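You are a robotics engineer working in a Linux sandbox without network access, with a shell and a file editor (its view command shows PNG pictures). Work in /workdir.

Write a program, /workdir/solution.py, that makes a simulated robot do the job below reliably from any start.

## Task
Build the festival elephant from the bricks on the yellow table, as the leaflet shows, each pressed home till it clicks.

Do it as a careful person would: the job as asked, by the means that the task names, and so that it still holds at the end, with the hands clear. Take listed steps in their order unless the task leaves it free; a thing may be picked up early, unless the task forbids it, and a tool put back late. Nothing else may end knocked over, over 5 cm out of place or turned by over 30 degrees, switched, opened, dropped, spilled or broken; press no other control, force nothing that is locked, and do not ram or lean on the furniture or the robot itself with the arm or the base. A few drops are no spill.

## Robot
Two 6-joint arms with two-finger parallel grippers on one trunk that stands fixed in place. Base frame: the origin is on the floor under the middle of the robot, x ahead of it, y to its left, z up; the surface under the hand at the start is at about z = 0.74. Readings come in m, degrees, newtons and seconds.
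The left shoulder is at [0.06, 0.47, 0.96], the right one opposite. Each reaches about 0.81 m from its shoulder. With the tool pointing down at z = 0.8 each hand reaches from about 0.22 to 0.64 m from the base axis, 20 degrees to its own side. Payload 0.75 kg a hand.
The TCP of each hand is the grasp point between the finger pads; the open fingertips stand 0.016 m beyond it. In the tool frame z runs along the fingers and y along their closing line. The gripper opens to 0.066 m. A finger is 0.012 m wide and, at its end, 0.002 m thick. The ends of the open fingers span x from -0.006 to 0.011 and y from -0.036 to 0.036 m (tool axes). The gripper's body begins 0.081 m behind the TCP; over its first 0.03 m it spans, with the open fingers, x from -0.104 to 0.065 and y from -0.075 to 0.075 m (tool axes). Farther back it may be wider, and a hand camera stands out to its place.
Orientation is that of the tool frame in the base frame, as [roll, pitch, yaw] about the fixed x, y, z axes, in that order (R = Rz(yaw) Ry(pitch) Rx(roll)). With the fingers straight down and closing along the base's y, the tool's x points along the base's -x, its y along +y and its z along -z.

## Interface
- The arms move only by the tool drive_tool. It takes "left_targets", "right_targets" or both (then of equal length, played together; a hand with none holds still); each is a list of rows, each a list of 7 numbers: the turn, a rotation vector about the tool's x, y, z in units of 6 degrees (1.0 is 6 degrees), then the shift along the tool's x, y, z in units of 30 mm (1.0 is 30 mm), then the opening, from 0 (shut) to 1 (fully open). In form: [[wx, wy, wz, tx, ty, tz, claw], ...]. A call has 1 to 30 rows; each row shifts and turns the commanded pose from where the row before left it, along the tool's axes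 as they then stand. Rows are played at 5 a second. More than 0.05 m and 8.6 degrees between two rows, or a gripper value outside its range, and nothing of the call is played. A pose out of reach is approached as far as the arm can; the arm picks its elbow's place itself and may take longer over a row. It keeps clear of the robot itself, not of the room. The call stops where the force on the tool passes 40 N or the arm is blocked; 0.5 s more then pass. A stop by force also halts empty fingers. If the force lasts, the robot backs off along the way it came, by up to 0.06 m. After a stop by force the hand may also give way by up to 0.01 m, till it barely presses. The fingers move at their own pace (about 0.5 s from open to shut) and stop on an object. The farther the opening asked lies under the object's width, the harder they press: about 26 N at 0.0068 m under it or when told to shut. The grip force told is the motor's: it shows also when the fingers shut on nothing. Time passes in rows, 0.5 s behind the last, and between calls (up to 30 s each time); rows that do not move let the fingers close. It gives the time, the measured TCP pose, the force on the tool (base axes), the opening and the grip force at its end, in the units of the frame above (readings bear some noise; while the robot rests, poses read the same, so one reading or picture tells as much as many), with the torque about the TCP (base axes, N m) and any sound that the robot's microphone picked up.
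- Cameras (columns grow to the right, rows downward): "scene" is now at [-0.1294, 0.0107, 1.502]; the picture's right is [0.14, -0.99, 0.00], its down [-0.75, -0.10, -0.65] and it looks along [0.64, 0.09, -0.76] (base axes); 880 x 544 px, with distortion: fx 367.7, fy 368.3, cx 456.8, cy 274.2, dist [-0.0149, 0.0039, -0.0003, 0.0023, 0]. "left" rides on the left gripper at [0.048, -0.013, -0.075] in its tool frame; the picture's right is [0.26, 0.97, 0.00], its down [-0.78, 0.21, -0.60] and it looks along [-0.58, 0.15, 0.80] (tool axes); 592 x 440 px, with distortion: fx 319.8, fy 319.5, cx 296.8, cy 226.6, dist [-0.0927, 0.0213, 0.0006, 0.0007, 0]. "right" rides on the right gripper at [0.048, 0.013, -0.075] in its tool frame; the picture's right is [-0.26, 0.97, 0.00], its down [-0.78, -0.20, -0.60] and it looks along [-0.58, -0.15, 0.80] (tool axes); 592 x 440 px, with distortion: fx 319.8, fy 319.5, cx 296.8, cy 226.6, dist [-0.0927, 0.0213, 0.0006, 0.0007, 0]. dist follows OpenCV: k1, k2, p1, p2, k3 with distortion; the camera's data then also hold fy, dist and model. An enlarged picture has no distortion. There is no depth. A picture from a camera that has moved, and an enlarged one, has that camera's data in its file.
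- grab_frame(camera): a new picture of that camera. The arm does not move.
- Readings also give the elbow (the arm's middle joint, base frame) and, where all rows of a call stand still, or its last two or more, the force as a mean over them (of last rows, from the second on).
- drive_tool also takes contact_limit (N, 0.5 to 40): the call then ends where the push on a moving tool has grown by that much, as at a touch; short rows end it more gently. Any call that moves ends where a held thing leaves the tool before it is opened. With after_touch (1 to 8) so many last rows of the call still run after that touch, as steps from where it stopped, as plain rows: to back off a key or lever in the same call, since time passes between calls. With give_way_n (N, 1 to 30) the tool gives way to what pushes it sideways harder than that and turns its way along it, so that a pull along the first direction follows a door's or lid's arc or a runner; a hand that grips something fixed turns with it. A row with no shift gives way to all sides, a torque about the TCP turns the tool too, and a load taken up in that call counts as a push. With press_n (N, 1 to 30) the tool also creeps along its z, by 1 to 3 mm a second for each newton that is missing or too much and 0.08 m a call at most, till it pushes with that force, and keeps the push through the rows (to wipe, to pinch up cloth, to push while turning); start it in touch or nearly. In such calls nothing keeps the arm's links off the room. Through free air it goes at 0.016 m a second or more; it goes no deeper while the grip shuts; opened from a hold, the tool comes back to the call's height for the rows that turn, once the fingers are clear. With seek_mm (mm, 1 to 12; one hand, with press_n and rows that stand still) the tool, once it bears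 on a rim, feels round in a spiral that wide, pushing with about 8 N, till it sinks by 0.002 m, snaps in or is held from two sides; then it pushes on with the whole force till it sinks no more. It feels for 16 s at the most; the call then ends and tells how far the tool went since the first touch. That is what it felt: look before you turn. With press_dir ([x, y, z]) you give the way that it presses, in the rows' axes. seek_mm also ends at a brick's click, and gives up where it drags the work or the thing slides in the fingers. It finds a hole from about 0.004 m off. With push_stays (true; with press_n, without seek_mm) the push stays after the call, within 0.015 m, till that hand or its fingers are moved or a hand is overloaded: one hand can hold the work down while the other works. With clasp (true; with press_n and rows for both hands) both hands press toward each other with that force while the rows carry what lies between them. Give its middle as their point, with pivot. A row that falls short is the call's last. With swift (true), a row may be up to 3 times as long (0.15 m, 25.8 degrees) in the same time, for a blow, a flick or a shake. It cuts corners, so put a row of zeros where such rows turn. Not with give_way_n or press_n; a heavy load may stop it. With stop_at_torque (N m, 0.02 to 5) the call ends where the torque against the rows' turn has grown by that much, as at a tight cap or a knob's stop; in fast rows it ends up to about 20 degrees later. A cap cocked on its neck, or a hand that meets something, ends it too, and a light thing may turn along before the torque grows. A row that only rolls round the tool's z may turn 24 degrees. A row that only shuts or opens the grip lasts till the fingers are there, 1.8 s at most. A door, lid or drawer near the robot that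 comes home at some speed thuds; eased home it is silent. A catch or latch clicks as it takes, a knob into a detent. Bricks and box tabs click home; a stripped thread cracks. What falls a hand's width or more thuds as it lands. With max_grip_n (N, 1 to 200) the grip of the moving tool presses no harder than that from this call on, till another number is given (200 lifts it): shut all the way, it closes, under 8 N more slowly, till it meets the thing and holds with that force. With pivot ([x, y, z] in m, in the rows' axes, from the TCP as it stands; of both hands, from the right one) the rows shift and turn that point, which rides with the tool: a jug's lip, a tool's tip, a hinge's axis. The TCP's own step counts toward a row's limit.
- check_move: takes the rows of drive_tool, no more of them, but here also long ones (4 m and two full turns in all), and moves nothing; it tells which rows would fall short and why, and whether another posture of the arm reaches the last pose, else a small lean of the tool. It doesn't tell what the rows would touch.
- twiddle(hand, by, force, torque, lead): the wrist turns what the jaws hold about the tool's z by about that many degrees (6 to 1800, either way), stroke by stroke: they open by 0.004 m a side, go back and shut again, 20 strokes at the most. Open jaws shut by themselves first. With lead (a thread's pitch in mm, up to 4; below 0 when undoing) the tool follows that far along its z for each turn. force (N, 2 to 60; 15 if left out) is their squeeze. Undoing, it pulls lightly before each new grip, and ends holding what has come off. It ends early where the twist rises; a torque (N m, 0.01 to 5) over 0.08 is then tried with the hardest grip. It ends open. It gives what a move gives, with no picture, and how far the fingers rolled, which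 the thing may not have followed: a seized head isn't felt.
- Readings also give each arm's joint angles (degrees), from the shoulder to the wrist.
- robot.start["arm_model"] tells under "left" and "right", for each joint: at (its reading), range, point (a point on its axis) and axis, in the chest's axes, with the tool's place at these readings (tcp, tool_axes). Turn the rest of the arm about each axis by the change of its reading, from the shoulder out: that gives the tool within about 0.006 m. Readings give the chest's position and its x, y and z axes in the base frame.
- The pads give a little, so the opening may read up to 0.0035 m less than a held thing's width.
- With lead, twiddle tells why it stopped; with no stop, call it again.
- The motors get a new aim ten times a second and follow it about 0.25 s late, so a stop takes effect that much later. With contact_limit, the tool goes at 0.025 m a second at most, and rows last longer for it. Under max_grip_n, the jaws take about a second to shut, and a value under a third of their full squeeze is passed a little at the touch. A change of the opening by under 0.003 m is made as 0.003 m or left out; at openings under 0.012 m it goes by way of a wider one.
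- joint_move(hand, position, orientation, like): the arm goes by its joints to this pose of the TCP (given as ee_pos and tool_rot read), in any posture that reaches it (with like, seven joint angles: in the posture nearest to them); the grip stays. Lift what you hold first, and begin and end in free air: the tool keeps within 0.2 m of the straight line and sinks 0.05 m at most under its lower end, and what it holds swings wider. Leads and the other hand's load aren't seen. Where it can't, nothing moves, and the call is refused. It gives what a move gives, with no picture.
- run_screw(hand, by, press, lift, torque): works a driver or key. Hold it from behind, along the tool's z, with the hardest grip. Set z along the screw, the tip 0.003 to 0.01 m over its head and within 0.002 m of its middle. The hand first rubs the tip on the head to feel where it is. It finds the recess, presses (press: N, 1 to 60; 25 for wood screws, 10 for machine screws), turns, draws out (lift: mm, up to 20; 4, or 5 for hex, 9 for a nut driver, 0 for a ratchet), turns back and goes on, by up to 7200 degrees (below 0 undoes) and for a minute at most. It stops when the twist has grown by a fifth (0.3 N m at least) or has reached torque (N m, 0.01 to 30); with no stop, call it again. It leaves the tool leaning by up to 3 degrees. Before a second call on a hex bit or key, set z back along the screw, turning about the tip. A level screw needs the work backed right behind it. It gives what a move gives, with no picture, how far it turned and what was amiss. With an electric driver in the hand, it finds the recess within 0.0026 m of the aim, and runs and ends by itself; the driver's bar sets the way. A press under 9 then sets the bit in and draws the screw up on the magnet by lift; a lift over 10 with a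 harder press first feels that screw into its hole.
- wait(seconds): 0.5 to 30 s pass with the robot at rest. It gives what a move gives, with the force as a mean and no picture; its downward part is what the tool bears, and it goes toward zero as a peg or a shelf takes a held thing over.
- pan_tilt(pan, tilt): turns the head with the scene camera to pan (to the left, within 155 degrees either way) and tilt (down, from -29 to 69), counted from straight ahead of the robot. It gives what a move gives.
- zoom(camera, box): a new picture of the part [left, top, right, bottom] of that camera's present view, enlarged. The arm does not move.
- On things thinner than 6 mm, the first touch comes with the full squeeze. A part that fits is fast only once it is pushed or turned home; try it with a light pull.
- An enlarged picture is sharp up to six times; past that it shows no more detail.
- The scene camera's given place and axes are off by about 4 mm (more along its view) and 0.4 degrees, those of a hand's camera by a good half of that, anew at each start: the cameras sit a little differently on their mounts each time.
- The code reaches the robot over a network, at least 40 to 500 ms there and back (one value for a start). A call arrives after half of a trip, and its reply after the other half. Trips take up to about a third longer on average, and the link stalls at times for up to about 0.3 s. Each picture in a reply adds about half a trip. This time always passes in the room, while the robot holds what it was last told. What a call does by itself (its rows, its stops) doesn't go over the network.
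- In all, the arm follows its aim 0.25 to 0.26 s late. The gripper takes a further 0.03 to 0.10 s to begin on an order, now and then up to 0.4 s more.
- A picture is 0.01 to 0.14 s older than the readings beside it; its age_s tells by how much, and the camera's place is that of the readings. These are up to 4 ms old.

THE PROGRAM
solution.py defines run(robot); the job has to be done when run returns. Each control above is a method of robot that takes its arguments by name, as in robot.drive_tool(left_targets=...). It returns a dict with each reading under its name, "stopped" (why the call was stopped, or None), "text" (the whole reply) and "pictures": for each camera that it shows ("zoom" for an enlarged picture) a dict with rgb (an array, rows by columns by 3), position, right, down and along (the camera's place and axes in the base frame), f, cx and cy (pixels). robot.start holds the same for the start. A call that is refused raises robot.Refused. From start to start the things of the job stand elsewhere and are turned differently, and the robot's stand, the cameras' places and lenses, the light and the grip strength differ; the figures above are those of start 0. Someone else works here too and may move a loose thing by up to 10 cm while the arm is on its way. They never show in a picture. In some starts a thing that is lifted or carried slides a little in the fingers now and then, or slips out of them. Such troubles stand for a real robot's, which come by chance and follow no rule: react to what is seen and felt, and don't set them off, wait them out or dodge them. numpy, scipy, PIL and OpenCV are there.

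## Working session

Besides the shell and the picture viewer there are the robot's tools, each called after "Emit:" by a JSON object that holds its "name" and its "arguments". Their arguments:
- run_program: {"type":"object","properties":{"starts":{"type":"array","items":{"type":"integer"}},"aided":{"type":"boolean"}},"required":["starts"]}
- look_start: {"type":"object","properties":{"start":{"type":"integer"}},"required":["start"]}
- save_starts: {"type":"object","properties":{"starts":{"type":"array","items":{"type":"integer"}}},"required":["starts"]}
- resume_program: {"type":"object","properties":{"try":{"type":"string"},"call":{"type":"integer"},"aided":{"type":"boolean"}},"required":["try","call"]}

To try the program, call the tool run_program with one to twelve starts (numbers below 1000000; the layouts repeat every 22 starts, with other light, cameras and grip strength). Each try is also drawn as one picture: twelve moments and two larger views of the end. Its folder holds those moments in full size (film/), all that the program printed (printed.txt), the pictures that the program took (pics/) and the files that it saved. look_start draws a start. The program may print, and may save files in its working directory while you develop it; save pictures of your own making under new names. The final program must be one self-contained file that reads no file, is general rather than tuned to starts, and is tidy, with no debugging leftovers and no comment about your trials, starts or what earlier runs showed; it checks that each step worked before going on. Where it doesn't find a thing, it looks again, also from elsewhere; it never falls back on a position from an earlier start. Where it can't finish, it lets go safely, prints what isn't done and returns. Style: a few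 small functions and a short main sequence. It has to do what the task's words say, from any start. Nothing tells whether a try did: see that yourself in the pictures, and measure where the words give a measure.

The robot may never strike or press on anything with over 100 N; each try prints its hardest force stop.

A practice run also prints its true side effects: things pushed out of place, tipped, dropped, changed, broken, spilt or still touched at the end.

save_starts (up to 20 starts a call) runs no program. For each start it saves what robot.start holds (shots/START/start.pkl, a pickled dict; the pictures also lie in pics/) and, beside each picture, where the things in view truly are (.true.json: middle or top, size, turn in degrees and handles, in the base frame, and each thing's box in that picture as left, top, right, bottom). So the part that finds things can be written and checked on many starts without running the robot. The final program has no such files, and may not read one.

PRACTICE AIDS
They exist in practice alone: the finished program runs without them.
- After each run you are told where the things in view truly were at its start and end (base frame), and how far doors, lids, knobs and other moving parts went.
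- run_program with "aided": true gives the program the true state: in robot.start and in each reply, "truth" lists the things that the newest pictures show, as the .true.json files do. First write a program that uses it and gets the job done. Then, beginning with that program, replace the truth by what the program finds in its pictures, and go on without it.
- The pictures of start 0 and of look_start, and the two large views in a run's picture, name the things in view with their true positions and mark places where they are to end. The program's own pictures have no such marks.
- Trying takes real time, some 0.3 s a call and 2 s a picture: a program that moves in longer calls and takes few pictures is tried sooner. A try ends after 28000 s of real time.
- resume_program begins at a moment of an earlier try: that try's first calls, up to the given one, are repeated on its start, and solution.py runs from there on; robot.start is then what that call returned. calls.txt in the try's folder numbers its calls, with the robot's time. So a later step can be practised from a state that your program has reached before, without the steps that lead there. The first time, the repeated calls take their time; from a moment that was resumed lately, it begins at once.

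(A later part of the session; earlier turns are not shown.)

Emit:
{"name": "run_program", "arguments": {"starts": [2]}}

```text
start 2: the program ran to its end; ended at 3 s after 7 calls; force stops 0; side effects: none; picture: runs/003_start2/film.png
truly, at the start (base frame, m): green base plate middle [0.439, -0.247, 0.745], turned -105.0 degrees; grey two-by-two brick middle [0.599, 0.141, 0.752], turned 63.0 degrees; grey two-by-two brick middle [0.577, -0.164, 0.752], turned -54.0 degrees; grey two-by-six brick middle [0.474, 0.311, 0.752], turned 111.0 degrees; grey two-by-two sloped brick middle [0.569, 0.246, 0.752], turned -70.0 degrees; grey one-by-two brick middle [0.359, 0.421, 0.752], turned -140.0 degrees; red two-by-four brick middle [0.497, -0.056, 0.752], turned -106.0 degrees; grey two-by-four brick middle [0.474, 0.073, 0.752], turned -173.0 degrees; pink two-by-four brick middle [0.347, 0.184, 0.752], turned -22.0 degrees; grey two-by-two sloped brick middle [0.389, 0.022, 0.752], turned -11.0 degrees; blue two-by-two brick middle [0.624, 0.255, 0.752], turned 79.0 degrees; orange round brick middle [0.548, 0.055, 0.752], turned -28.0 degrees
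truly, at the end (base frame, m): green base plate middle [0.439, -0.247, 0.745], turned -105.0 degrees; grey two-by-two brick middle [0.599, 0.141, 0.752], turned 63.0 degrees; grey two-by-two brick middle [0.577, -0.164, 0.752], turned -54.0 degrees; grey two-by-six brick middle [0.474, 0.311, 0.752], turned 111.0 degrees; grey two-by-two sloped brick middle [0.569, 0.246, 0.752], turned -70.0 degrees; grey one-by-two brick middle [0.359, 0.421, 0.752], turned -140.0 degrees; red two-by-four brick middle [0.497, -0.056, 0.752], turned -106.0 degrees; grey two-by-four brick middle [0.474, 0.073, 0.752], turned -173.0 degrees; pink two-by-four brick middle [0.347, 0.184, 0.752], turned -22.0 degrees; grey two-by-two sloped brick middle [0.389, 0.022, 0.752], turned -11.0 degrees; blue two-by-two brick middle [0.624, 0.255, 0.752], turned 79.0 degrees; orange round brick middle [0.548, 0.055, 0.752], turned -28.0 degrees
3.38 times; it has an f, cx and cy of its own {'position': array([-0.123 , -0.0179,  1.5154]), 'right': array([-0.2084, -0.9781,  0.    ]), 'down': array([-0.6295,  0.1341, -0.7653]), 'along': array([ 0.7485, -0.1595, -0.6437]), 'f': 1608.9, 'cx': 684.3, 'cy': 471.5, 'age_s': 0.027, 'rgb': (542, 880, 3)}
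8.30 times; it has an f, cx and cy of its own {'position': array([-0.123 , -0.0179,  1.5154]), 'right': array([-0.2084, -0.978 ,  0.    ]), 'down': array([-0.6295,  0.1341, -0.7653]), 'along': array([ 0.7485, -0.1595, -0.6436]), 'f': 3950.4, 'cx': 1433.6, 'cy': 949.6, 'age_s': 0.04, 'rgb': (542, 880, 3)}
8.32 times; it has an f, cx and cy of its own {'position': array([-0.123 , -0.0179,  1.5154]), 'right': array([-0.2084, -0.978 ,  0.    ]), 'down': array([-0.6295,  0.1341, -0.7653]), 'along': array([ 0.7485, -0.1595, -0.6436]), 'f': 3960.6, 'cx': 684.4, 'cy': 1033.2, 'age_s': 0.02, 'rgb': (542, 880, 3)}
8.32 times; it has an f, cx and cy of its own {'position': array([-0.123 , -0.0179,  1.5154]), 'right': array([-0.2084, -0.978 ,  0.    ]), 'down': array([-0.6295,  0.1341, -0.7653]), 'along': array([ 0.7485, -0.1595, -0.6436]), 'f': 3960.6, 'cx': 1393.9, 'cy': 618.1, 'age_s': 0.02, 'rgb': (542, 880, 3)}
8.33 times; it has an f, cx and cy of its own {'position': array([-0.123 , -0.0179,  1.5154]), 'right': array([-0.2084, -0.978 ,  0.    ]), 'down': array([-0.6295,  0.1341, -0.7653]), 'along': array([ 0.7485, -0.1595, -0.6436]), 'f': 3965.7, 'cx': 1311.5, 'cy': 368.3, 'age_s': 0.039, 'rgb': (542, 880, 3)}
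8.35 times; it has an f, cx and cy of its own {'position': array([-0.123 , -0.0179,  1.5154]), 'right': array([-0.2084, -0.978 ,  0.    ]), 'down': array([-0.6295,  0.1341, -0.7653]), 'along': array([ 0.7485, -0.1595, -0.6436]), 'f': 3976.1, 'cx': 601.6, 'cy': 452.1, 'age_s': 0.026, 'rgb': (542, 880, 3)}
```

View /workdir/runs/003_start2/z0.png

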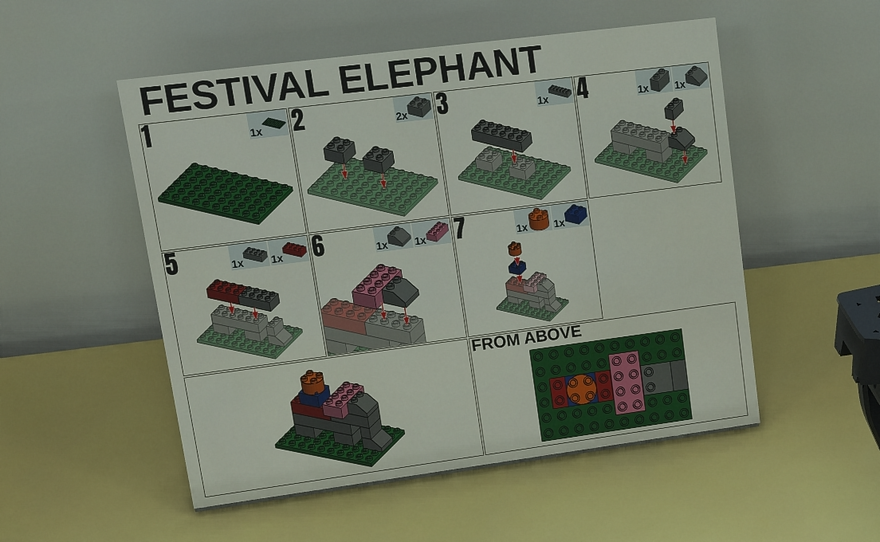

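```bash
cd /workdir && python3 -c "
from PIL import Image
ims=[Image.open(f'runs/003_start2/z{i}.png') for i in (1,2,3,4,5)]
W,H=ims[0].size
m=Image.new('RGB',(W*2,H*3))
for k,im in enumerate(ims): m.paste(im,((k%2)*W,(k//2)*H))
m.save('pics/m1.png')
"
```

```text
(no output)
```

View /workdir/pics/m1.png

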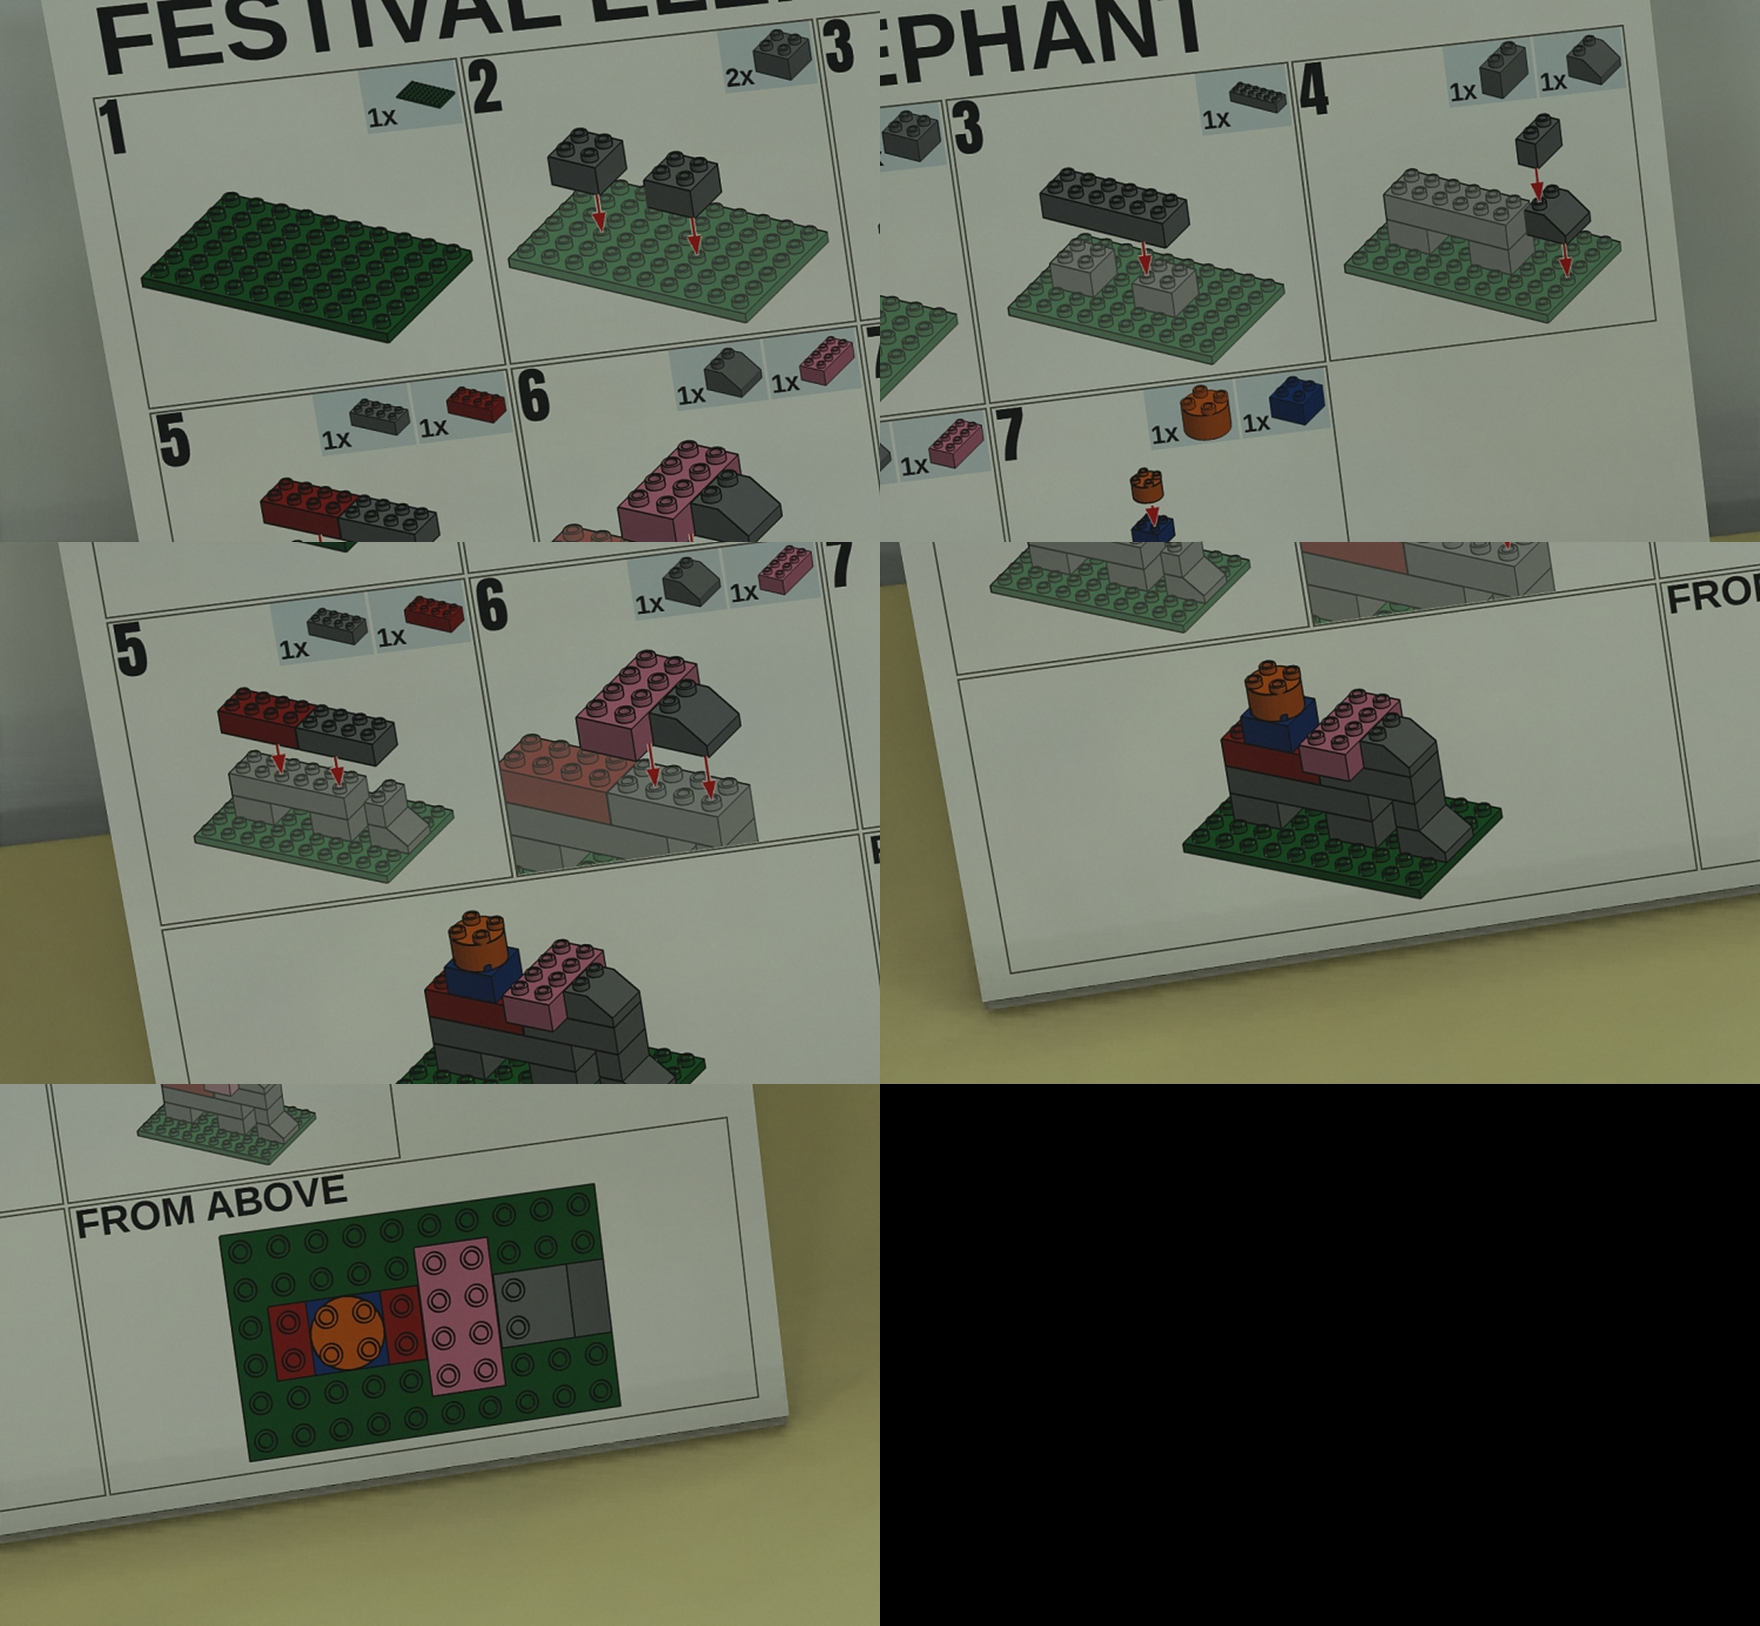

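```bash
cd /workdir
python3 - <<'EOF'
import json, numpy as np
import matplotlib
EOF
python3 - <<'EOF'
import json, numpy as np
S=np.array([[0.06,0.47],[0.06,-0.47]])
allr=[];P=[]
for i in range(20):
    t=json.load(open(f'/workdir/shots/{i}/pics/000_scene.true.json'))['things']
    c=np.array([x['centre'][:2] for x in t]); P.append(c)
    r=np.linalg.norm(c[:,None]-S[None],axis=2).min(1)
    allr+=list(r[1:])
    d=np.linalg.norm(c[1:,None]-c[None,1:],axis=2)+np.eye(11)
    print(i,'plate',c[0],'r %.3f'%r[0],'bricks',np.round(np.sort(r[1:])[::-1],2),'mind %.3f'%d.min(), 'z', set(x['foot_top_z'][0] for x in t), set(x['tilt'] for x in t))
allr=np.array(allr); P=np.concatenate(P)
print(np.percentile(allr,[0,5,25,50,75,90,100]), P.min(0),P.max(0))
EOF
```

```text
0 plate [0.514 0.045] r 0.622 bricks [0.68 0.64 0.63 0.58 0.57 0.54 0.53 0.52 0.47 0.37 0.36] mind 0.070 z {0.74} {0}
1 plate [ 0.501 -0.263] r 0.487 bricks [0.63 0.61 0.59 0.58 0.57 0.56 0.51 0.5  0.45 0.44 0.4 ] mind 0.065 z {0.74} {0}
2 plate [ 0.439 -0.247] r 0.440 bricks [0.64 0.63 0.6  0.6  0.6  0.57 0.56 0.56 0.44 0.41 0.3 ] mind 0.056 z {0.74} {0}
3 plate [0.302 0.004] r 0.525 bricks [0.7  0.67 0.64 0.62 0.55 0.54 0.51 0.49 0.45 0.44 0.28] mind 0.056 z {0.74} {0}
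4 plate [0.39  0.274] r 0.384 bricks [0.71 0.66 0.6  0.59 0.55 0.54 0.54 0.53 0.51 0.49 0.26] mind 0.065 z {0.74} {0}
5 plate [0.357 0.001] r 0.555 bricks [0.68 0.62 0.62 0.59 0.56 0.54 0.51 0.47 0.46 0.37 0.34] mind 0.053 z {0.74} {0}
6 plate [0.492 0.069] r 0.589 bricks [0.7  0.65 0.62 0.6  0.56 0.53 0.52 0.51 0.5  0.41 0.35] mind 0.077 z {0.74} {0}
7 plate [ 0.485 -0.016] r 0.622 bricks [0.71 0.68 0.59 0.56 0.55 0.52 0.44 0.43 0.43 0.4  0.32] mind 0.104 z {0.74} {0}
8 plate [0.481 0.042] r 0.600 bricks [0.69 0.59 0.57 0.55 0.5  0.5  0.48 0.41 0.39 0.36 0.32] mind 0.071 z {0.74} {0}
9 plate [0.647 0.199] r 0.647 bricks [0.68 0.63 0.56 0.55 0.55 0.54 0.5  0.48 0.39 0.39 0.31] mind 0.054 z {0.74} {0}
10 plate [ 0.524 -0.123] r 0.579 bricks [0.71 0.71 0.7  0.58 0.58 0.55 0.48 0.47 0.47 0.41 0.38] mind 0.085 z {0.74} {0}
11 plate [0.354 0.065] r 0.500 bricks [0.69 0.67 0.59 0.59 0.57 0.57 0.51 0.45 0.43 0.42 0.33] mind 0.077 z {0.74} {0}
12 plate [0.519 0.189] r 0.538 bricks [0.62 0.61 0.58 0.56 0.52 0.48 0.4  0.38 0.31 0.27 0.26] mind 0.081 z {0.74} {0}
13 plate [ 0.389 -0.071] r 0.517 bricks [0.71 0.68 0.64 0.61 0.6  0.55 0.49 0.46 0.45 0.41 0.4 ] mind 0.072 z {0.74} {0}
14 plate [ 0.509 -0.184] r 0.532 bricks [0.68 0.68 0.65 0.62 0.51 0.51 0.49 0.48 0.46 0.41 0.34] mind 0.080 z {0.74} {0}
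15 plate [ 0.412 -0.101] r 0.510 bricks [0.71 0.66 0.62 0.59 0.56 0.5  0.46 0.43 0.37 0.33 0.23] mind 0.094 z {0.74} {0}
16 plate [ 0.307 -0.08 ] r 0.462 bricks [0.69 0.63 0.62 0.57 0.57 0.49 0.49 0.45 0.45 0.34 0.29] mind 0.073 z {0.74} {0}
17 plate [0.329 0.199] r 0.382 bricks [0.67 0.61 0.6  0.58 0.55 0.54 0.52 0.5  0.44 0.43 0.33] mind 0.068 z {0.74} {0}
18 plate [0.484 0.053] r 0.595 bricks [0.72 0.72 0.7  0.67 0.56 0.52 0.49 0.48 0.47 0.46 0.37] mind 0.087 z {0.74} {0}
19 plate [ 0.537 -0.039] r 0.643 bricks [0.71 0.63 0.58 0.58 0.55 0.53 0.51 0.48 0.47 0.46 0.34] mind 0.054 z {0.74} {0}
[0.22537524 0.32868659 0.44904487 0.53551554 0.60185546 0.67669978
 0.72239878] [ 0.212 -0.545] [0.745 0.597]Traceback (most recent call last):
  File "<stdin>", line 2, in <module>
ModuleNotFoundError: No module named 'matplotlib'
```

```bash
cd /workdir && cat > solution.py <<'EOF'
import numpy as np, time, pickle
from PIL import Image
from scipy.spatial.transform import Rotation as Rot
np.set_printoptions(precision=4, suppress=True, linewidth=200)
def pose(r,h):
    return np.array(r[h+'_ee_pos']), Rot.from_euler('xyz', r[h+'_tool_rot'], degrees=True).as_matrix()
def rows(p0,R0,p1,R1,claw,step=0.03,turn=7):
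    w=Rot.from_matrix(R0.T@R1).as_rotvec()
    n=max(1,int(np.ceil(max(np.linalg.norm(p1-p0)/step,np.degrees(np.linalg.norm(w))/turn))))
    out=[];R=R0
    for i in range(n):
        out.append(list(np.degrees(w/n)/6)+list(R.T@(p1-p0)/n/0.03)+[claw])
        R=R@Rot.from_rotvec(w/n).as_matrix()
    return out
DOWN=np.diag([-1.,1,-1])
def run(robot):
    h='right'
    def show(tag,r,t0):
        print(tag,'t',r['time'],np.array(r[h+'_ee_pos']),r[h+'_tool_rot'],r[h+'_force'],r['stopped'],list(r['pictures']),'real %.2f'%(time.time()-t0))
    r=robot.start
    print(r.get('truth'))
    for i in range(2):
        t0=time.time(); r=robot.drive_tool(right_targets=[[0]*6+[1]]); show('zero',r,t0)
    print(r['text']); print(r.keys())
    p,R=pose(r,h)
    tgt=np.array([0.439,-0.247,0.82])
    t0=time.time(); r=robot.drive_tool(right_targets=rows(p,R,tgt,DOWN,1)); show('move',r,t0)
    for i in range(2):
        t0=time.time(); r=robot.drive_tool(right_targets=[[0]*6+[1]]); show('zero',r,t0)
    for ax in (3,4,5):
        for s in (1,-1):
            for i in range(5):
                row=[0]*6+[1]; row[ax]=s/30*1.0
                t0=time.time(); r=robot.drive_tool(right_targets=[row]); show(f'ax{ax} {s}',r,t0)
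    t0=time.time(); r=robot.grab_frame(camera=h); print(time.time()-t0, r.keys(), r['text'])
    Image.fromarray(r['pictures'][h]['rgb']).save('a.png')
    for i,b in enumerate([[0,0,592,440],[148,0,444,220],[246,70,345,144]]):
        t0=time.time(); r = robot.zoom(camera=h, box=b)
        p = r['pictures']['zoom']
        print(time.time()-t0,r['text'], {a:(b if a!='rgb' else b.shape) for a,b in p.items()})
        Image.fromarray(p['rgb']).save(f'z{i}.png')
    print(robot.check_move(right_targets=[[0,0,0,-10,0,0,1]]))
EOF
```

```text
(no output)
```

Emit:
{"name": "run_program", "arguments": {"starts": [2], "aided": true}}

```text
start 2: the program ran to its end; ended at 29 s after 40 calls; force stops 0; side effects: none; picture: runs/004_start2/film.png
truly, at the start (base frame, m): green base plate middle [0.439, -0.247, 0.745], turned -105.0 degrees; grey two-by-two brick middle [0.599, 0.141, 0.752], turned 63.0 degrees; grey two-by-two brick middle [0.577, -0.164, 0.752], turned -54.0 degrees; grey two-by-six brick middle [0.474, 0.311, 0.752], turned 111.0 degrees; grey two-by-two sloped brick middle [0.569, 0.246, 0.752], turned -70.0 degrees; grey one-by-two brick middle [0.359, 0.421, 0.752], turned -140.0 degrees; red two-by-four brick middle [0.497, -0.056, 0.752], turned -106.0 degrees; grey two-by-four brick middle [0.474, 0.073, 0.752], turned -173.0 degrees; pink two-by-four brick middle [0.347, 0.184, 0.752], turned -22.0 degrees; grey two-by-two sloped brick middle [0.389, 0.022, 0.752], turned -11.0 degrees; blue two-by-two brick middle [0.624, 0.255, 0.752], turned 79.0 degrees; orange round brick middle [0.548, 0.055, 0.752], turned -28.0 degrees
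truly, at the end (base frame, m): green base plate middle [0.439, -0.247, 0.745], turned -105.0 degrees; grey two-by-two brick middle [0.599, 0.141, 0.752], turned 63.0 degrees; grey two-by-two brick middle [0.577, -0.164, 0.752], turned -54.0 degrees; grey two-by-six brick middle [0.474, 0.311, 0.752], turned 111.0 degrees; grey two-by-two sloped brick middle [0.569, 0.246, 0.752], turned -70.0 degrees; grey one-by-two brick middle [0.359, 0.421, 0.752], turned -140.0 degrees; red two-by-four brick middle [0.497, -0.056, 0.752], turned -106.0 degrees; grey two-by-four brick middle [0.474, 0.073, 0.752], turned -173.0 degrees; pink two-by-four brick middle [0.347, 0.184, 0.752], turned -22.0 degrees; grey two-by-two sloped brick middle [0.389, 0.022, 0.752], turned -11.0 degrees; blue two-by-two brick middle [0.624, 0.255, 0.752], turned 79.0 degrees; orange round brick middle [0.548, 0.055, 0.752], turned -28.0 degrees
sition': array([ 0.3929, -0.2326,  0.8936]), 'right': array([0.2581, 0.9661, 0.0012]), 'down': array([ 0.7733, -0.2074,  0.5991]), 'along': array([ 0.579 , -0.1536, -0.8007]), 'f': 1830.9, 'cx': 304.0, 'cy': 920.5, 'age_s': 0.035, 'rgb': (444, 592, 3)}
{'stopped': None, 'text': 'right hand would fall short: row 1 (row 1: joint 2 at its end (1 is at the shoulder); short by 0.12 m and 0.0 degrees; no clear posture reaches the last pose from here)', 'right hand would fall short': 'row 1 (row 1: joint 2 at its end (1 is at the shoulder); short by 0.12 m and 0.0 degrees; no clear posture reaches the last pose from here)', 'truth': [{'name': 'green base plate', 'centre': [0.439, -0.247, 0.745], 'size': [0.16, 0.096, 0.011], 'yaw': -105.0, 'tilt': 0, 'foot_top_z': [0.74, 0.751]}, {'name': 'grey two-by-two brick', 'centre': [0.599, 0.141, 0.752], 'size': [0.032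, 0.032, 0.023], 'yaw': 63.0, 'tilt': 0, 'foot_top_z': [0.74, 0.763]}, {'name': 'grey two-by-two brick', 'centre': [0.577, -0.164, 0.752], 'size': [0.032, 0.032, 0.023], 'yaw': -54.0, 'tilt': 0, 'foot_top_z': [0.74, 0.763]}, {'name': 'grey two-by-six brick', 'centre': [0.474, 0.311, 0.752], 'size': [0.096, 0.032, 0.023], 'yaw': 111.0, 'tilt': 0, 'foot_top_z': [0.74, 0.763]}, {'name': 'grey two-by-two sloped brick', 'centre': [0.569, 0.246, 0.752], 'size': [0.032, 0.032, 0.023], 'yaw': -70.0, 'tilt': 0, 'foot_top_z': [0.74, 0.763]}, {'name': 'grey one-by-two brick', 'centre': [0.359, 0.421, 0.752], 'size': [0.032, 0.016, 0.023], 'yaw': -140.0, 'tilt': 0, 'foot_top_z': [0.74, 0.763]}, {'name': 'red two-by-four brick', 'centre': [0.497, -0.056, 0.752], 'size': [0.064, 0.032, 0.023], 'yaw': -106.0, 'tilt': 0, 'foot_top_z': [0.74, 0.763]}, {'name': 'grey two-by-four brick', 'centre': [0.474, 0.073, 0.752], 'size': [0.064, 0.032, 0.023], 'yaw': -173.0, 'tilt': 0, 'foot_top_z': [0.74, 0.763]}, {'name': 'pink two-by-four brick', 'centre': [0.347, 0.184, 0.752], 'size': [0.064, 0.032, 0.023], 'yaw': -22.0, 'tilt': 0, 'foot_top_z': [0.74, 0.763]}, {'name': 'grey two-by-two sloped brick', 'centre': [0.389, 0.022, 0.752], 'size': [0.032, 0.032, 0.023], 'yaw': -11.0, 'tilt': 0, 'foot_top_z': [0.74, 0.763]}, {'name': 'blue two-by-two brick', 'centre': [0.624, 0.255, 0.752], 'size': [0.032, 0.032, 0.023], 'yaw': 79.0, 'tilt': 0, 'foot_top_z': [0.74, 0.763]}, {'name': 'orange round brick', 'centre': [0.548, 0.055, 0.752], 'size': [0.032, 0.032, 0.023], 'yaw': -28.0, 'tilt': 0, 'foot_top_z': [0.74, 0.763]}], 'pictures': {}}
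```

```bash
cd /workdir; tail -n +2 runs/004_start2/printed.txt | cut -c1-330 | head -90; ls runs/004_start2/pics | head
```

```text
zero t 0.8 [ 0.4294 -0.2799  0.9984] [-179.5, -0.8, -179.8] [0.8, 0.4, -0.2] None [] real 0.65
zero t 1.6 [ 0.4294 -0.2799  0.9984] [-179.5, -0.8, -179.8] [0.0, 0.5, 0.4] None [] real 0.53
time: 1.6
left_ee_pos: [0.3485, 0.6917, 1.0679]
left_tool_rot: [-179.2, -1.4, -179.9]
left_force: [-0.1, 0.5, 2.2]
left_mean force: [0.83, 0.66, 0.8]
left_ft_torque: [0.0, 0.01, 0.01]
left_width: 0.066
left_finger_force: 0.1
left_joint angles: [-37.4, 2.0, 0.0, 86.2, -0.2, 93.5, -37.3]
left_elbow: [0.1151, 0.512, 1.2581]
right_ee_pos: [0.4294, -0.2799, 0.9984]
right_tool_rot: [-179.5, -0.8, -179.8]
right_force: [0.0, 0.5, 0.4]
right_mean force: [0.34, 0.12, 0.16]
right_ft_torque: [-0.04, 0.05, 0.01]
right_width: 0.066
right_finger_force: 0.0
right_joint angles: [27.3, 12.2, 0.0, 85.9, -0.1, 82.8, 27.1]
right_elbow: [0.1679, -0.4141, 1.2409]
right joints allow a turn about the tool's z of: [140.0, -200.0]
chest position: [0.0001, 0.0, 0.9599]
chest axes: [[1.0, 0.0, 0.0], [0.0, 1.0, 0.0], [0.0, 0.0, 1.0]]
head pan, tilt: [0.4, 54.8]
dict_keys(['stopped', 'text', 'time', 'left_ee_pos', 'left_tool_rot', 'left_force', 'left_mean force', 'left_ft_torque', 'left_width', 'left_finger_force', 'left_joint angles', 'left_elbow', 'right_ee_pos', 'right_tool_rot', 'right_force', 'right_mean force', 'right_ft_torque', 'right_width', 'right_finger_force', 'right_joint a
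move t 3.5 [ 0.4409 -0.2466  0.8241] [179.8, 0.3, 180.0] [-0.2, 0.2, 0.2] None [] real 1.30
zero t 4.3 [ 0.4409 -0.2465  0.8237] [179.8, 0.4, 180.0] [0.0, -0.2, 1.7] None [] real 0.53
zero t 5.1 [ 0.4409 -0.2465  0.8237] [179.8, 0.4, 180.0] [0.0, 0.8, 1.3] None [] real 0.55
ax3 1 t 5.8 [ 0.4404 -0.2469  0.8229] [179.9, 0.3, 180.0] [1.1, 0.0, 0.5] None [] real 1.01
ax3 1 t 6.6 [ 0.4404 -0.2469  0.8229] [179.9, 0.2, 180.0] [0.7, 0.7, 0.3] None [] real 0.51
ax3 1 t 7.5 [ 0.4376 -0.2471  0.8209] [180.0, 0.0, -180.0] [2.0, 0.2, 0.3] None [] real 0.62
ax3 1 t 8.3 [ 0.436  -0.2472  0.8192] [-179.9, 0.0, 179.8] [0.8, 0.9, 0.9] None [] real 0.56
ax3 1 t 9.0 [ 0.436  -0.2472  0.8192] [-179.9, 0.0, 179.8] [0.4, 0.2, 0.3] None [] real 0.53
ax3 -1 t 9.8 [ 0.436  -0.2473  0.8192] [-179.9, 0.0, 179.8] [-0.5, -0.5, 0.3] None [] real 0.55
ax3 -1 t 10.6 [ 0.436  -0.2473  0.8192] [-179.9, 0.0, 179.8] [-2.0, -0.1, 0.1] None [] real 0.55
ax3 -1 t 11.3 [ 0.436  -0.2473  0.8192] [-179.9, 0.0, 179.8] [-1.3, -1.6, -0.2] None [] real 0.95
ax3 -1 t 12.1 [ 0.4375 -0.2463  0.8206] [180.0, 0.1, 179.8] [-2.5, -1.5, 0.5] None [] real 0.52
ax3 -1 t 12.9 [ 0.4375 -0.2463  0.8206] [180.0, 0.1, 179.8] [-2.1, -0.9, 0.0] None [] real 0.60
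ax4 1 t 13.6 [ 0.4384 -0.2458  0.8218] [179.9, 0.2, 179.8] [-1.8, -1.3, 0.1] None [] real 0.50
ax4 1 t 14.4 [ 0.4388 -0.2455  0.8222] [179.9, 0.2, 179.8] [-1.2, -1.9, 0.2] None [] real 0.52
ax4 1 t 15.2 [ 0.4398 -0.245   0.8218] [179.9, 0.2, 179.8] [-2.4, -1.4, 0.3] None [] real 0.55
ax4 1 t 15.9 [ 0.44   -0.2449  0.8221] [179.9, 0.2, 179.8] [-2.5, -1.3, -0.2] None [] real 0.53
ax4 1 t 16.7 [ 0.4392 -0.2423  0.8226] [179.9, 0.2, 179.8] [-2.1, -0.4, 0.2] None [] real 0.95
ax4 -1 t 17.5 [ 0.4391 -0.2423  0.8226] [179.9, 0.2, 179.8] [-2.0, -1.3, 0.3] None [] real 0.54
ax4 -1 t 18.2 [ 0.4391 -0.2423  0.8226] [179.9, 0.2, 179.9] [-2.0, -1.0, -0.4] None [] real 0.53
ax4 -1 t 19.0 [ 0.4395 -0.2432  0.8226] [179.9, 0.2, 179.9] [-1.2, 0.1, 1.4] None [] real 0.60
ax4 -1 t 19.8 [ 0.4398 -0.2435  0.8226] [179.9, 0.2, 179.9] [0.0, 0.0, 0.2] None [] real 0.50
ax4 -1 t 20.6 [ 0.4408 -0.2449  0.8226] [179.9, 0.3, 179.9] [0.7, 0.2, 0.7] None [] real 0.57
ax5 1 t 21.3 [ 0.4411 -0.2454  0.8226] [179.9, 0.3, 179.9] [-0.5, 0.5, 0.5] None [] real 0.53
ax5 1 t 22.1 [ 0.4414 -0.245   0.8225] [179.8, 0.4, 179.9] [0.4, 0.0, 1.5] None [] real 0.90
ax5 1 t 22.9 [ 0.4413 -0.2451  0.822 ] [179.8, 0.4, 179.9] [-0.8, 0.1, 1.4] None [] real 0.56
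ax5 1 t 23.6 [ 0.4413 -0.2449  0.8211] [179.8, 0.5, 179.9] [-0.2, 0.1, 0.7] None [] real 0.52
ax5 1 t 24.4 [ 0.4415 -0.2448  0.82  ] [179.8, 0.4, 179.9] [-0.2, -0.7, 1.4] None [] real 0.53
ax5 -1 t 25.2 [ 0.4413 -0.2449  0.8199] [179.8, 0.4, 179.9] [0.6, 0.1, 1.8] None [] real 0.56
ax5 -1 t 25.9 [ 0.4413 -0.2449  0.8199] [179.8, 0.4, 179.9] [1.4, 0.5, 1.3] None [] real 0.55
ax5 -1 t 26.7 [ 0.4413 -0.2449  0.8199] [179.8, 0.4, 179.9] [0.4, 0.8, 0.3] None [] real 0.51
ax5 -1 t 27.5 [ 0.4404 -0.2455  0.82  ] [179.9, 0.2, 179.9] [-0.1, 0.5, 0.2] None [] real 0.93
ax5 -1 t 28.2 [ 0.4404 -0.2455  0.82  ] [179.9, 0.2, 179.9] [0.6, 0.6, 0.7] None [] real 0.52
0.7742054462432861 dict_keys(['stopped', 'text', 'taken', 'truth', 'pictures']) taken
0.7061796188354492 0.90 times; it has an f, cx and cy of its own {'position': array([ 0.3929, -0.2326,  0.8936]), 'right': array([0.2581, 0.9661, 0.0012]), 'down': array([ 0.7733, -0.2074,  0.5991]), 'along': array([ 0.579 , -0.1536, -0.8007]), 'f': 289.0, 'cx': 297.7, 'cy': 228.6, 'age_s': 0.038, 'rgb': (444, 592, 3)}
0.7997910976409912 1.88 times; it has an f, cx and cy of its own {'position': array([ 0.3929, -0.2326,  0.8936]), 'right': array([0.2581, 0.9661, 0.0012]), 'down': array([ 0.7733, -0.2074,  0.5991]), 'along': array([ 0.579 , -0.1536, -0.8007]), 'f': 599.8, 'cx': 298.2, 'cy': 455.3, 'age_s': 0.042, 'rgb': (444, 592, 3)}
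0.6663401126861572 5.73 times; it has an f, cx and cy of its own {'position': array([ 0.3929, -0.2326,  0.8936]), 'right': array([0.2581, 0.9661, 0.0012]), 'down': array([ 0.7733, -0.2074,  0.5991]), 'along': array([ 0.579 , -0.1536, -0.8007]), 'f': 1830.9, 'cx': 304.0, 'cy': 920.5, 'age_s': 0.035, 'rgb': (444, 592, 3)}
{'stopped': None, 'text': 'right hand would fall short: row 1 (row 1: joint 2 at its end (1 is at the shoulder); short by 0.12 m and 0.0 degrees; no clear posture reaches the last pose from here)', 'right hand would fall short': 'row 1 (row 1: joint 2 at its end (1 is at the shoulder); short by 0.12 m and 0.0 degrees; no clear p
000_left.json
000_left.png
000_right.json
000_right.png
000_scene.json
000_scene.png
041_right.json
041_right.png
042_zoom.json
042_zoom.png
```

```bash
cd /workdir && cat > mont.py <<'EOF'
import sys
from PIL import Image
def mont(files,out,cols=2,scale=1.0):
    ims=[Image.open(f).convert('RGB') for f in files]
    W=max(i.size[0] for i in ims); H=max(i.size[1] for i in ims)
    rows=(len(ims)+cols-1)//cols
    m=Image.new('RGB',(W*cols,H*rows))
    for k,im in enumerate(ims): m.paste(im,((k%cols)*W,(k//cols)*H))
    if scale!=1: m=m.resize((int(m.size[0]*scale),int(m.size[1]*scale)),Image.LANCZOS)
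    m.save(out)
if __name__=='__main__':
    mont(sys.argv[3:], 'pics/m1.png', int(sys.argv[1]), float(sys.argv[2]))
EOF
python3 mont.py 2 1 runs/004_start2/{a,z0,z1,z2}.png
```

```text
(no output)
```

View /workdir/pics/m1.png

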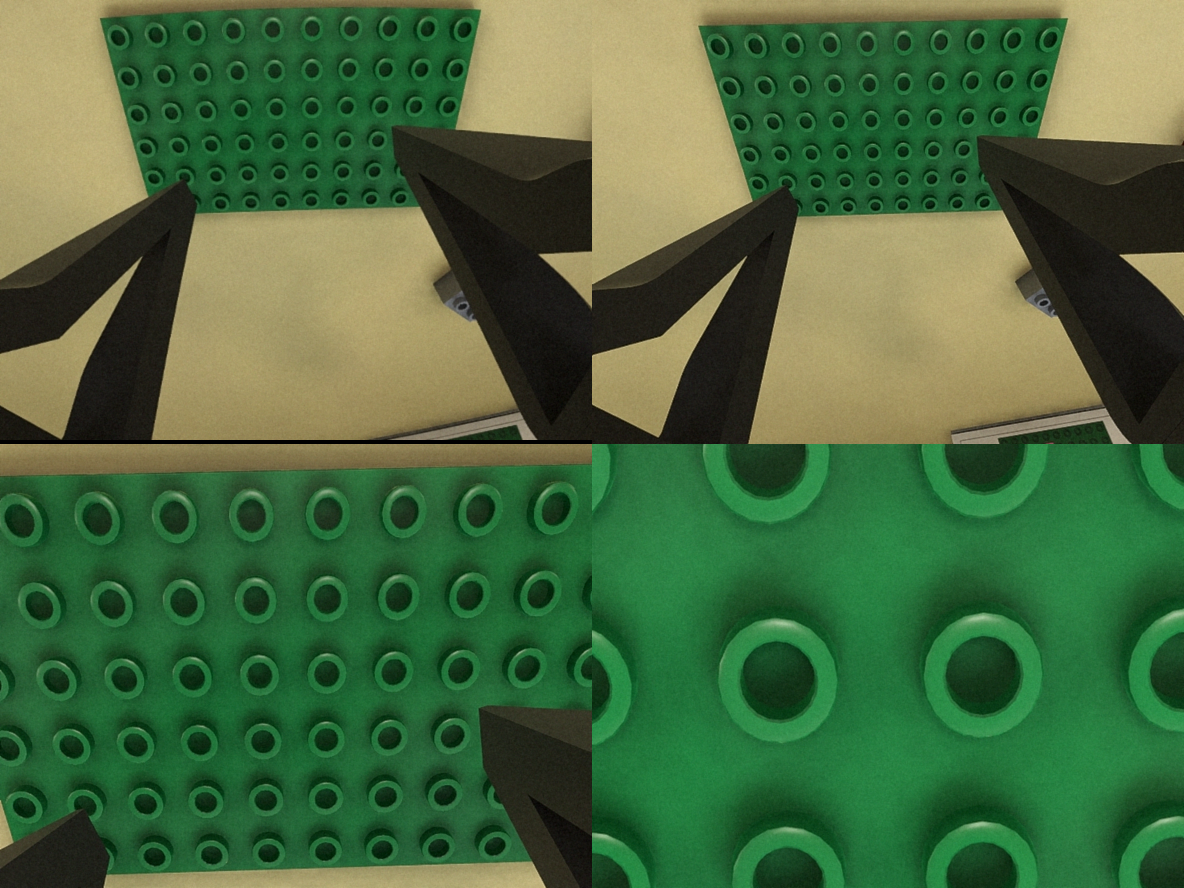

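```bash
cd /workdir && mkdir -p dev
cat > dev/base0.py <<'EOF'
import numpy as np, time, pickle
from PIL import Image
from scipy.spatial.transform import Rotation as Rot
np.set_printoptions(precision=4, suppress=True, linewidth=200)
DOWN=np.diag([-1.,1,-1])
def Rz(a): return Rot.from_euler('z',a,degrees=True).as_matrix()
class Arm:
    def __init__(s,robot,h):
        s.robot=robot; s.h=h; s.r=robot.start; s.claw=1
    @property
    def p(s): return np.array(s.r[s.h+'_ee_pos'])
    @property
    def R(s): return Rot.from_euler('xyz', s.r[s.h+'_tool_rot'], degrees=True).as_matrix()
    def drive(s,rows,**k):
        s.r=s.robot.drive_tool(**{s.h+'_targets':[[float(v) for v in r] for r in rows]},**k); return s.r
    def go(s,p1,R1,step=0.03,turn=7,**k):
        p0,R0=s.p,s.R
        w=Rot.from_matrix(R0.T@R1).as_rotvec()
        n=max(1,int(np.ceil(max(np.linalg.norm(p1-p0)/step,np.degrees(np.linalg.norm(w))/turn))))
        out=[];R=R0
        for i in range(n):
            out.append(list(np.degrees(w/n)/6)+list(R.T@(p1-p0)/n/0.03)+[s.claw])
            R=R@Rot.from_rotvec(w/n).as_matrix()
        for i in range(0,n,30): s.drive(out[i:i+30],**k)
        return s.r
    def grip(s,c,**k):
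        s.claw=c; return s.drive([[0]*6+[c]]*2,**k)
    def show(s,tag):
        r=s.r;h=s.h
        extra={k:v for k,v in r.items() if not k.startswith(('left','right','chest','head')) and k not in('text','time','stopped','pictures','truth','arm_model')}
        print(tag,'t',r['time'],s.p,r[h+'_tool_rot'],'F',r[h+'_force'],'w',r[h+'_width'],r[h+'_finger_force'],r['stopped'],extra)
    def snap(s,name,box=None):
        r=s.robot.grab_frame(camera=s.h) if box is None else s.robot.zoom(camera=s.h,box=box)
        p=list(r['pictures'].values())[0]
        pickle.dump(dict(pic=p,p=s.p,R=s.R,truth=r.get('truth'),r={k:v for k,v in s.r.items() if k!='pictures'},hand=s.h),open(name+'.pkl','wb'))
        Image.fromarray(p['rgb']).save(name+'.png')
        return r
EOF
cat > dev/e1.py <<'EOF'
def run(robot):
    T=robot.start['truth']
    arms={h:Arm(robot,h) for h in('left','right')}
    sh={'left':np.array([0.06,0.47]),'right':np.array([0.06,-0.47])}
    for h,a in arms.items():
        a.go(np.array([0.35,sh[h][1]*1.1,1.0]),DOWN)
    r=robot.grab_frame(camera='scene'); pickle.dump(dict(pic=r['pictures']['scene'],truth=r['truth']),open('scene.pkl','wb'))
    for h,a in arms.items():
        a.r=robot.wait(seconds=0.5)
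        for i,t in enumerate(T):
            c=np.array(t['centre']); d=np.linalg.norm(c[:2]-sh[h])
            if d>0.585 or d>min(np.linalg.norm(c[:2]-v) for v in sh.values()): continue
            yaw=(t['yaw']+(90 if 'one-by' in t['name'] else 0)+90)%180-90
            R=Rz(yaw)@DOWN
            a.go(np.array([c[0],c[1],0.86]),R); a.go(np.array([c[0],c[1],0.82]),R); a.show(t['name'])
            a.snap(f'b{i}_look')
            if i==0:
                for k,y in enumerate((0,90,-90)):
                    a.go(np.array([c[0],c[1],0.84]),Rz((yaw+y+180)%360-180)@DOWN); a.snap(f'plate{k}')
                a.go(np.array([c[0],c[1],0.86]),R)
                continue
            a.go(np.array([c[0],c[1],0.765]),R,step=0.012); a.show(' low')
            a.grip(0); a.show(' grip')
            a.go(np.array([c[0],c[1],0.80]),R,step=0.012); a.show(' up')
            a.snap(f'b{i}_held'); a.snap(f'b{i}_heldz',[148,60,444,282])
            a.go(np.array([c[0],c[1],0.765]),R,step=0.012); a.grip(1)
            a.go(np.array([c[0],c[1],0.86]),R)
        a.go(np.array([0.35,sh[h][1]*1.1,1.0]),DOWN)
EOF
cat dev/base0.py dev/e1.py > solution.py
```

```text
(no output)
```

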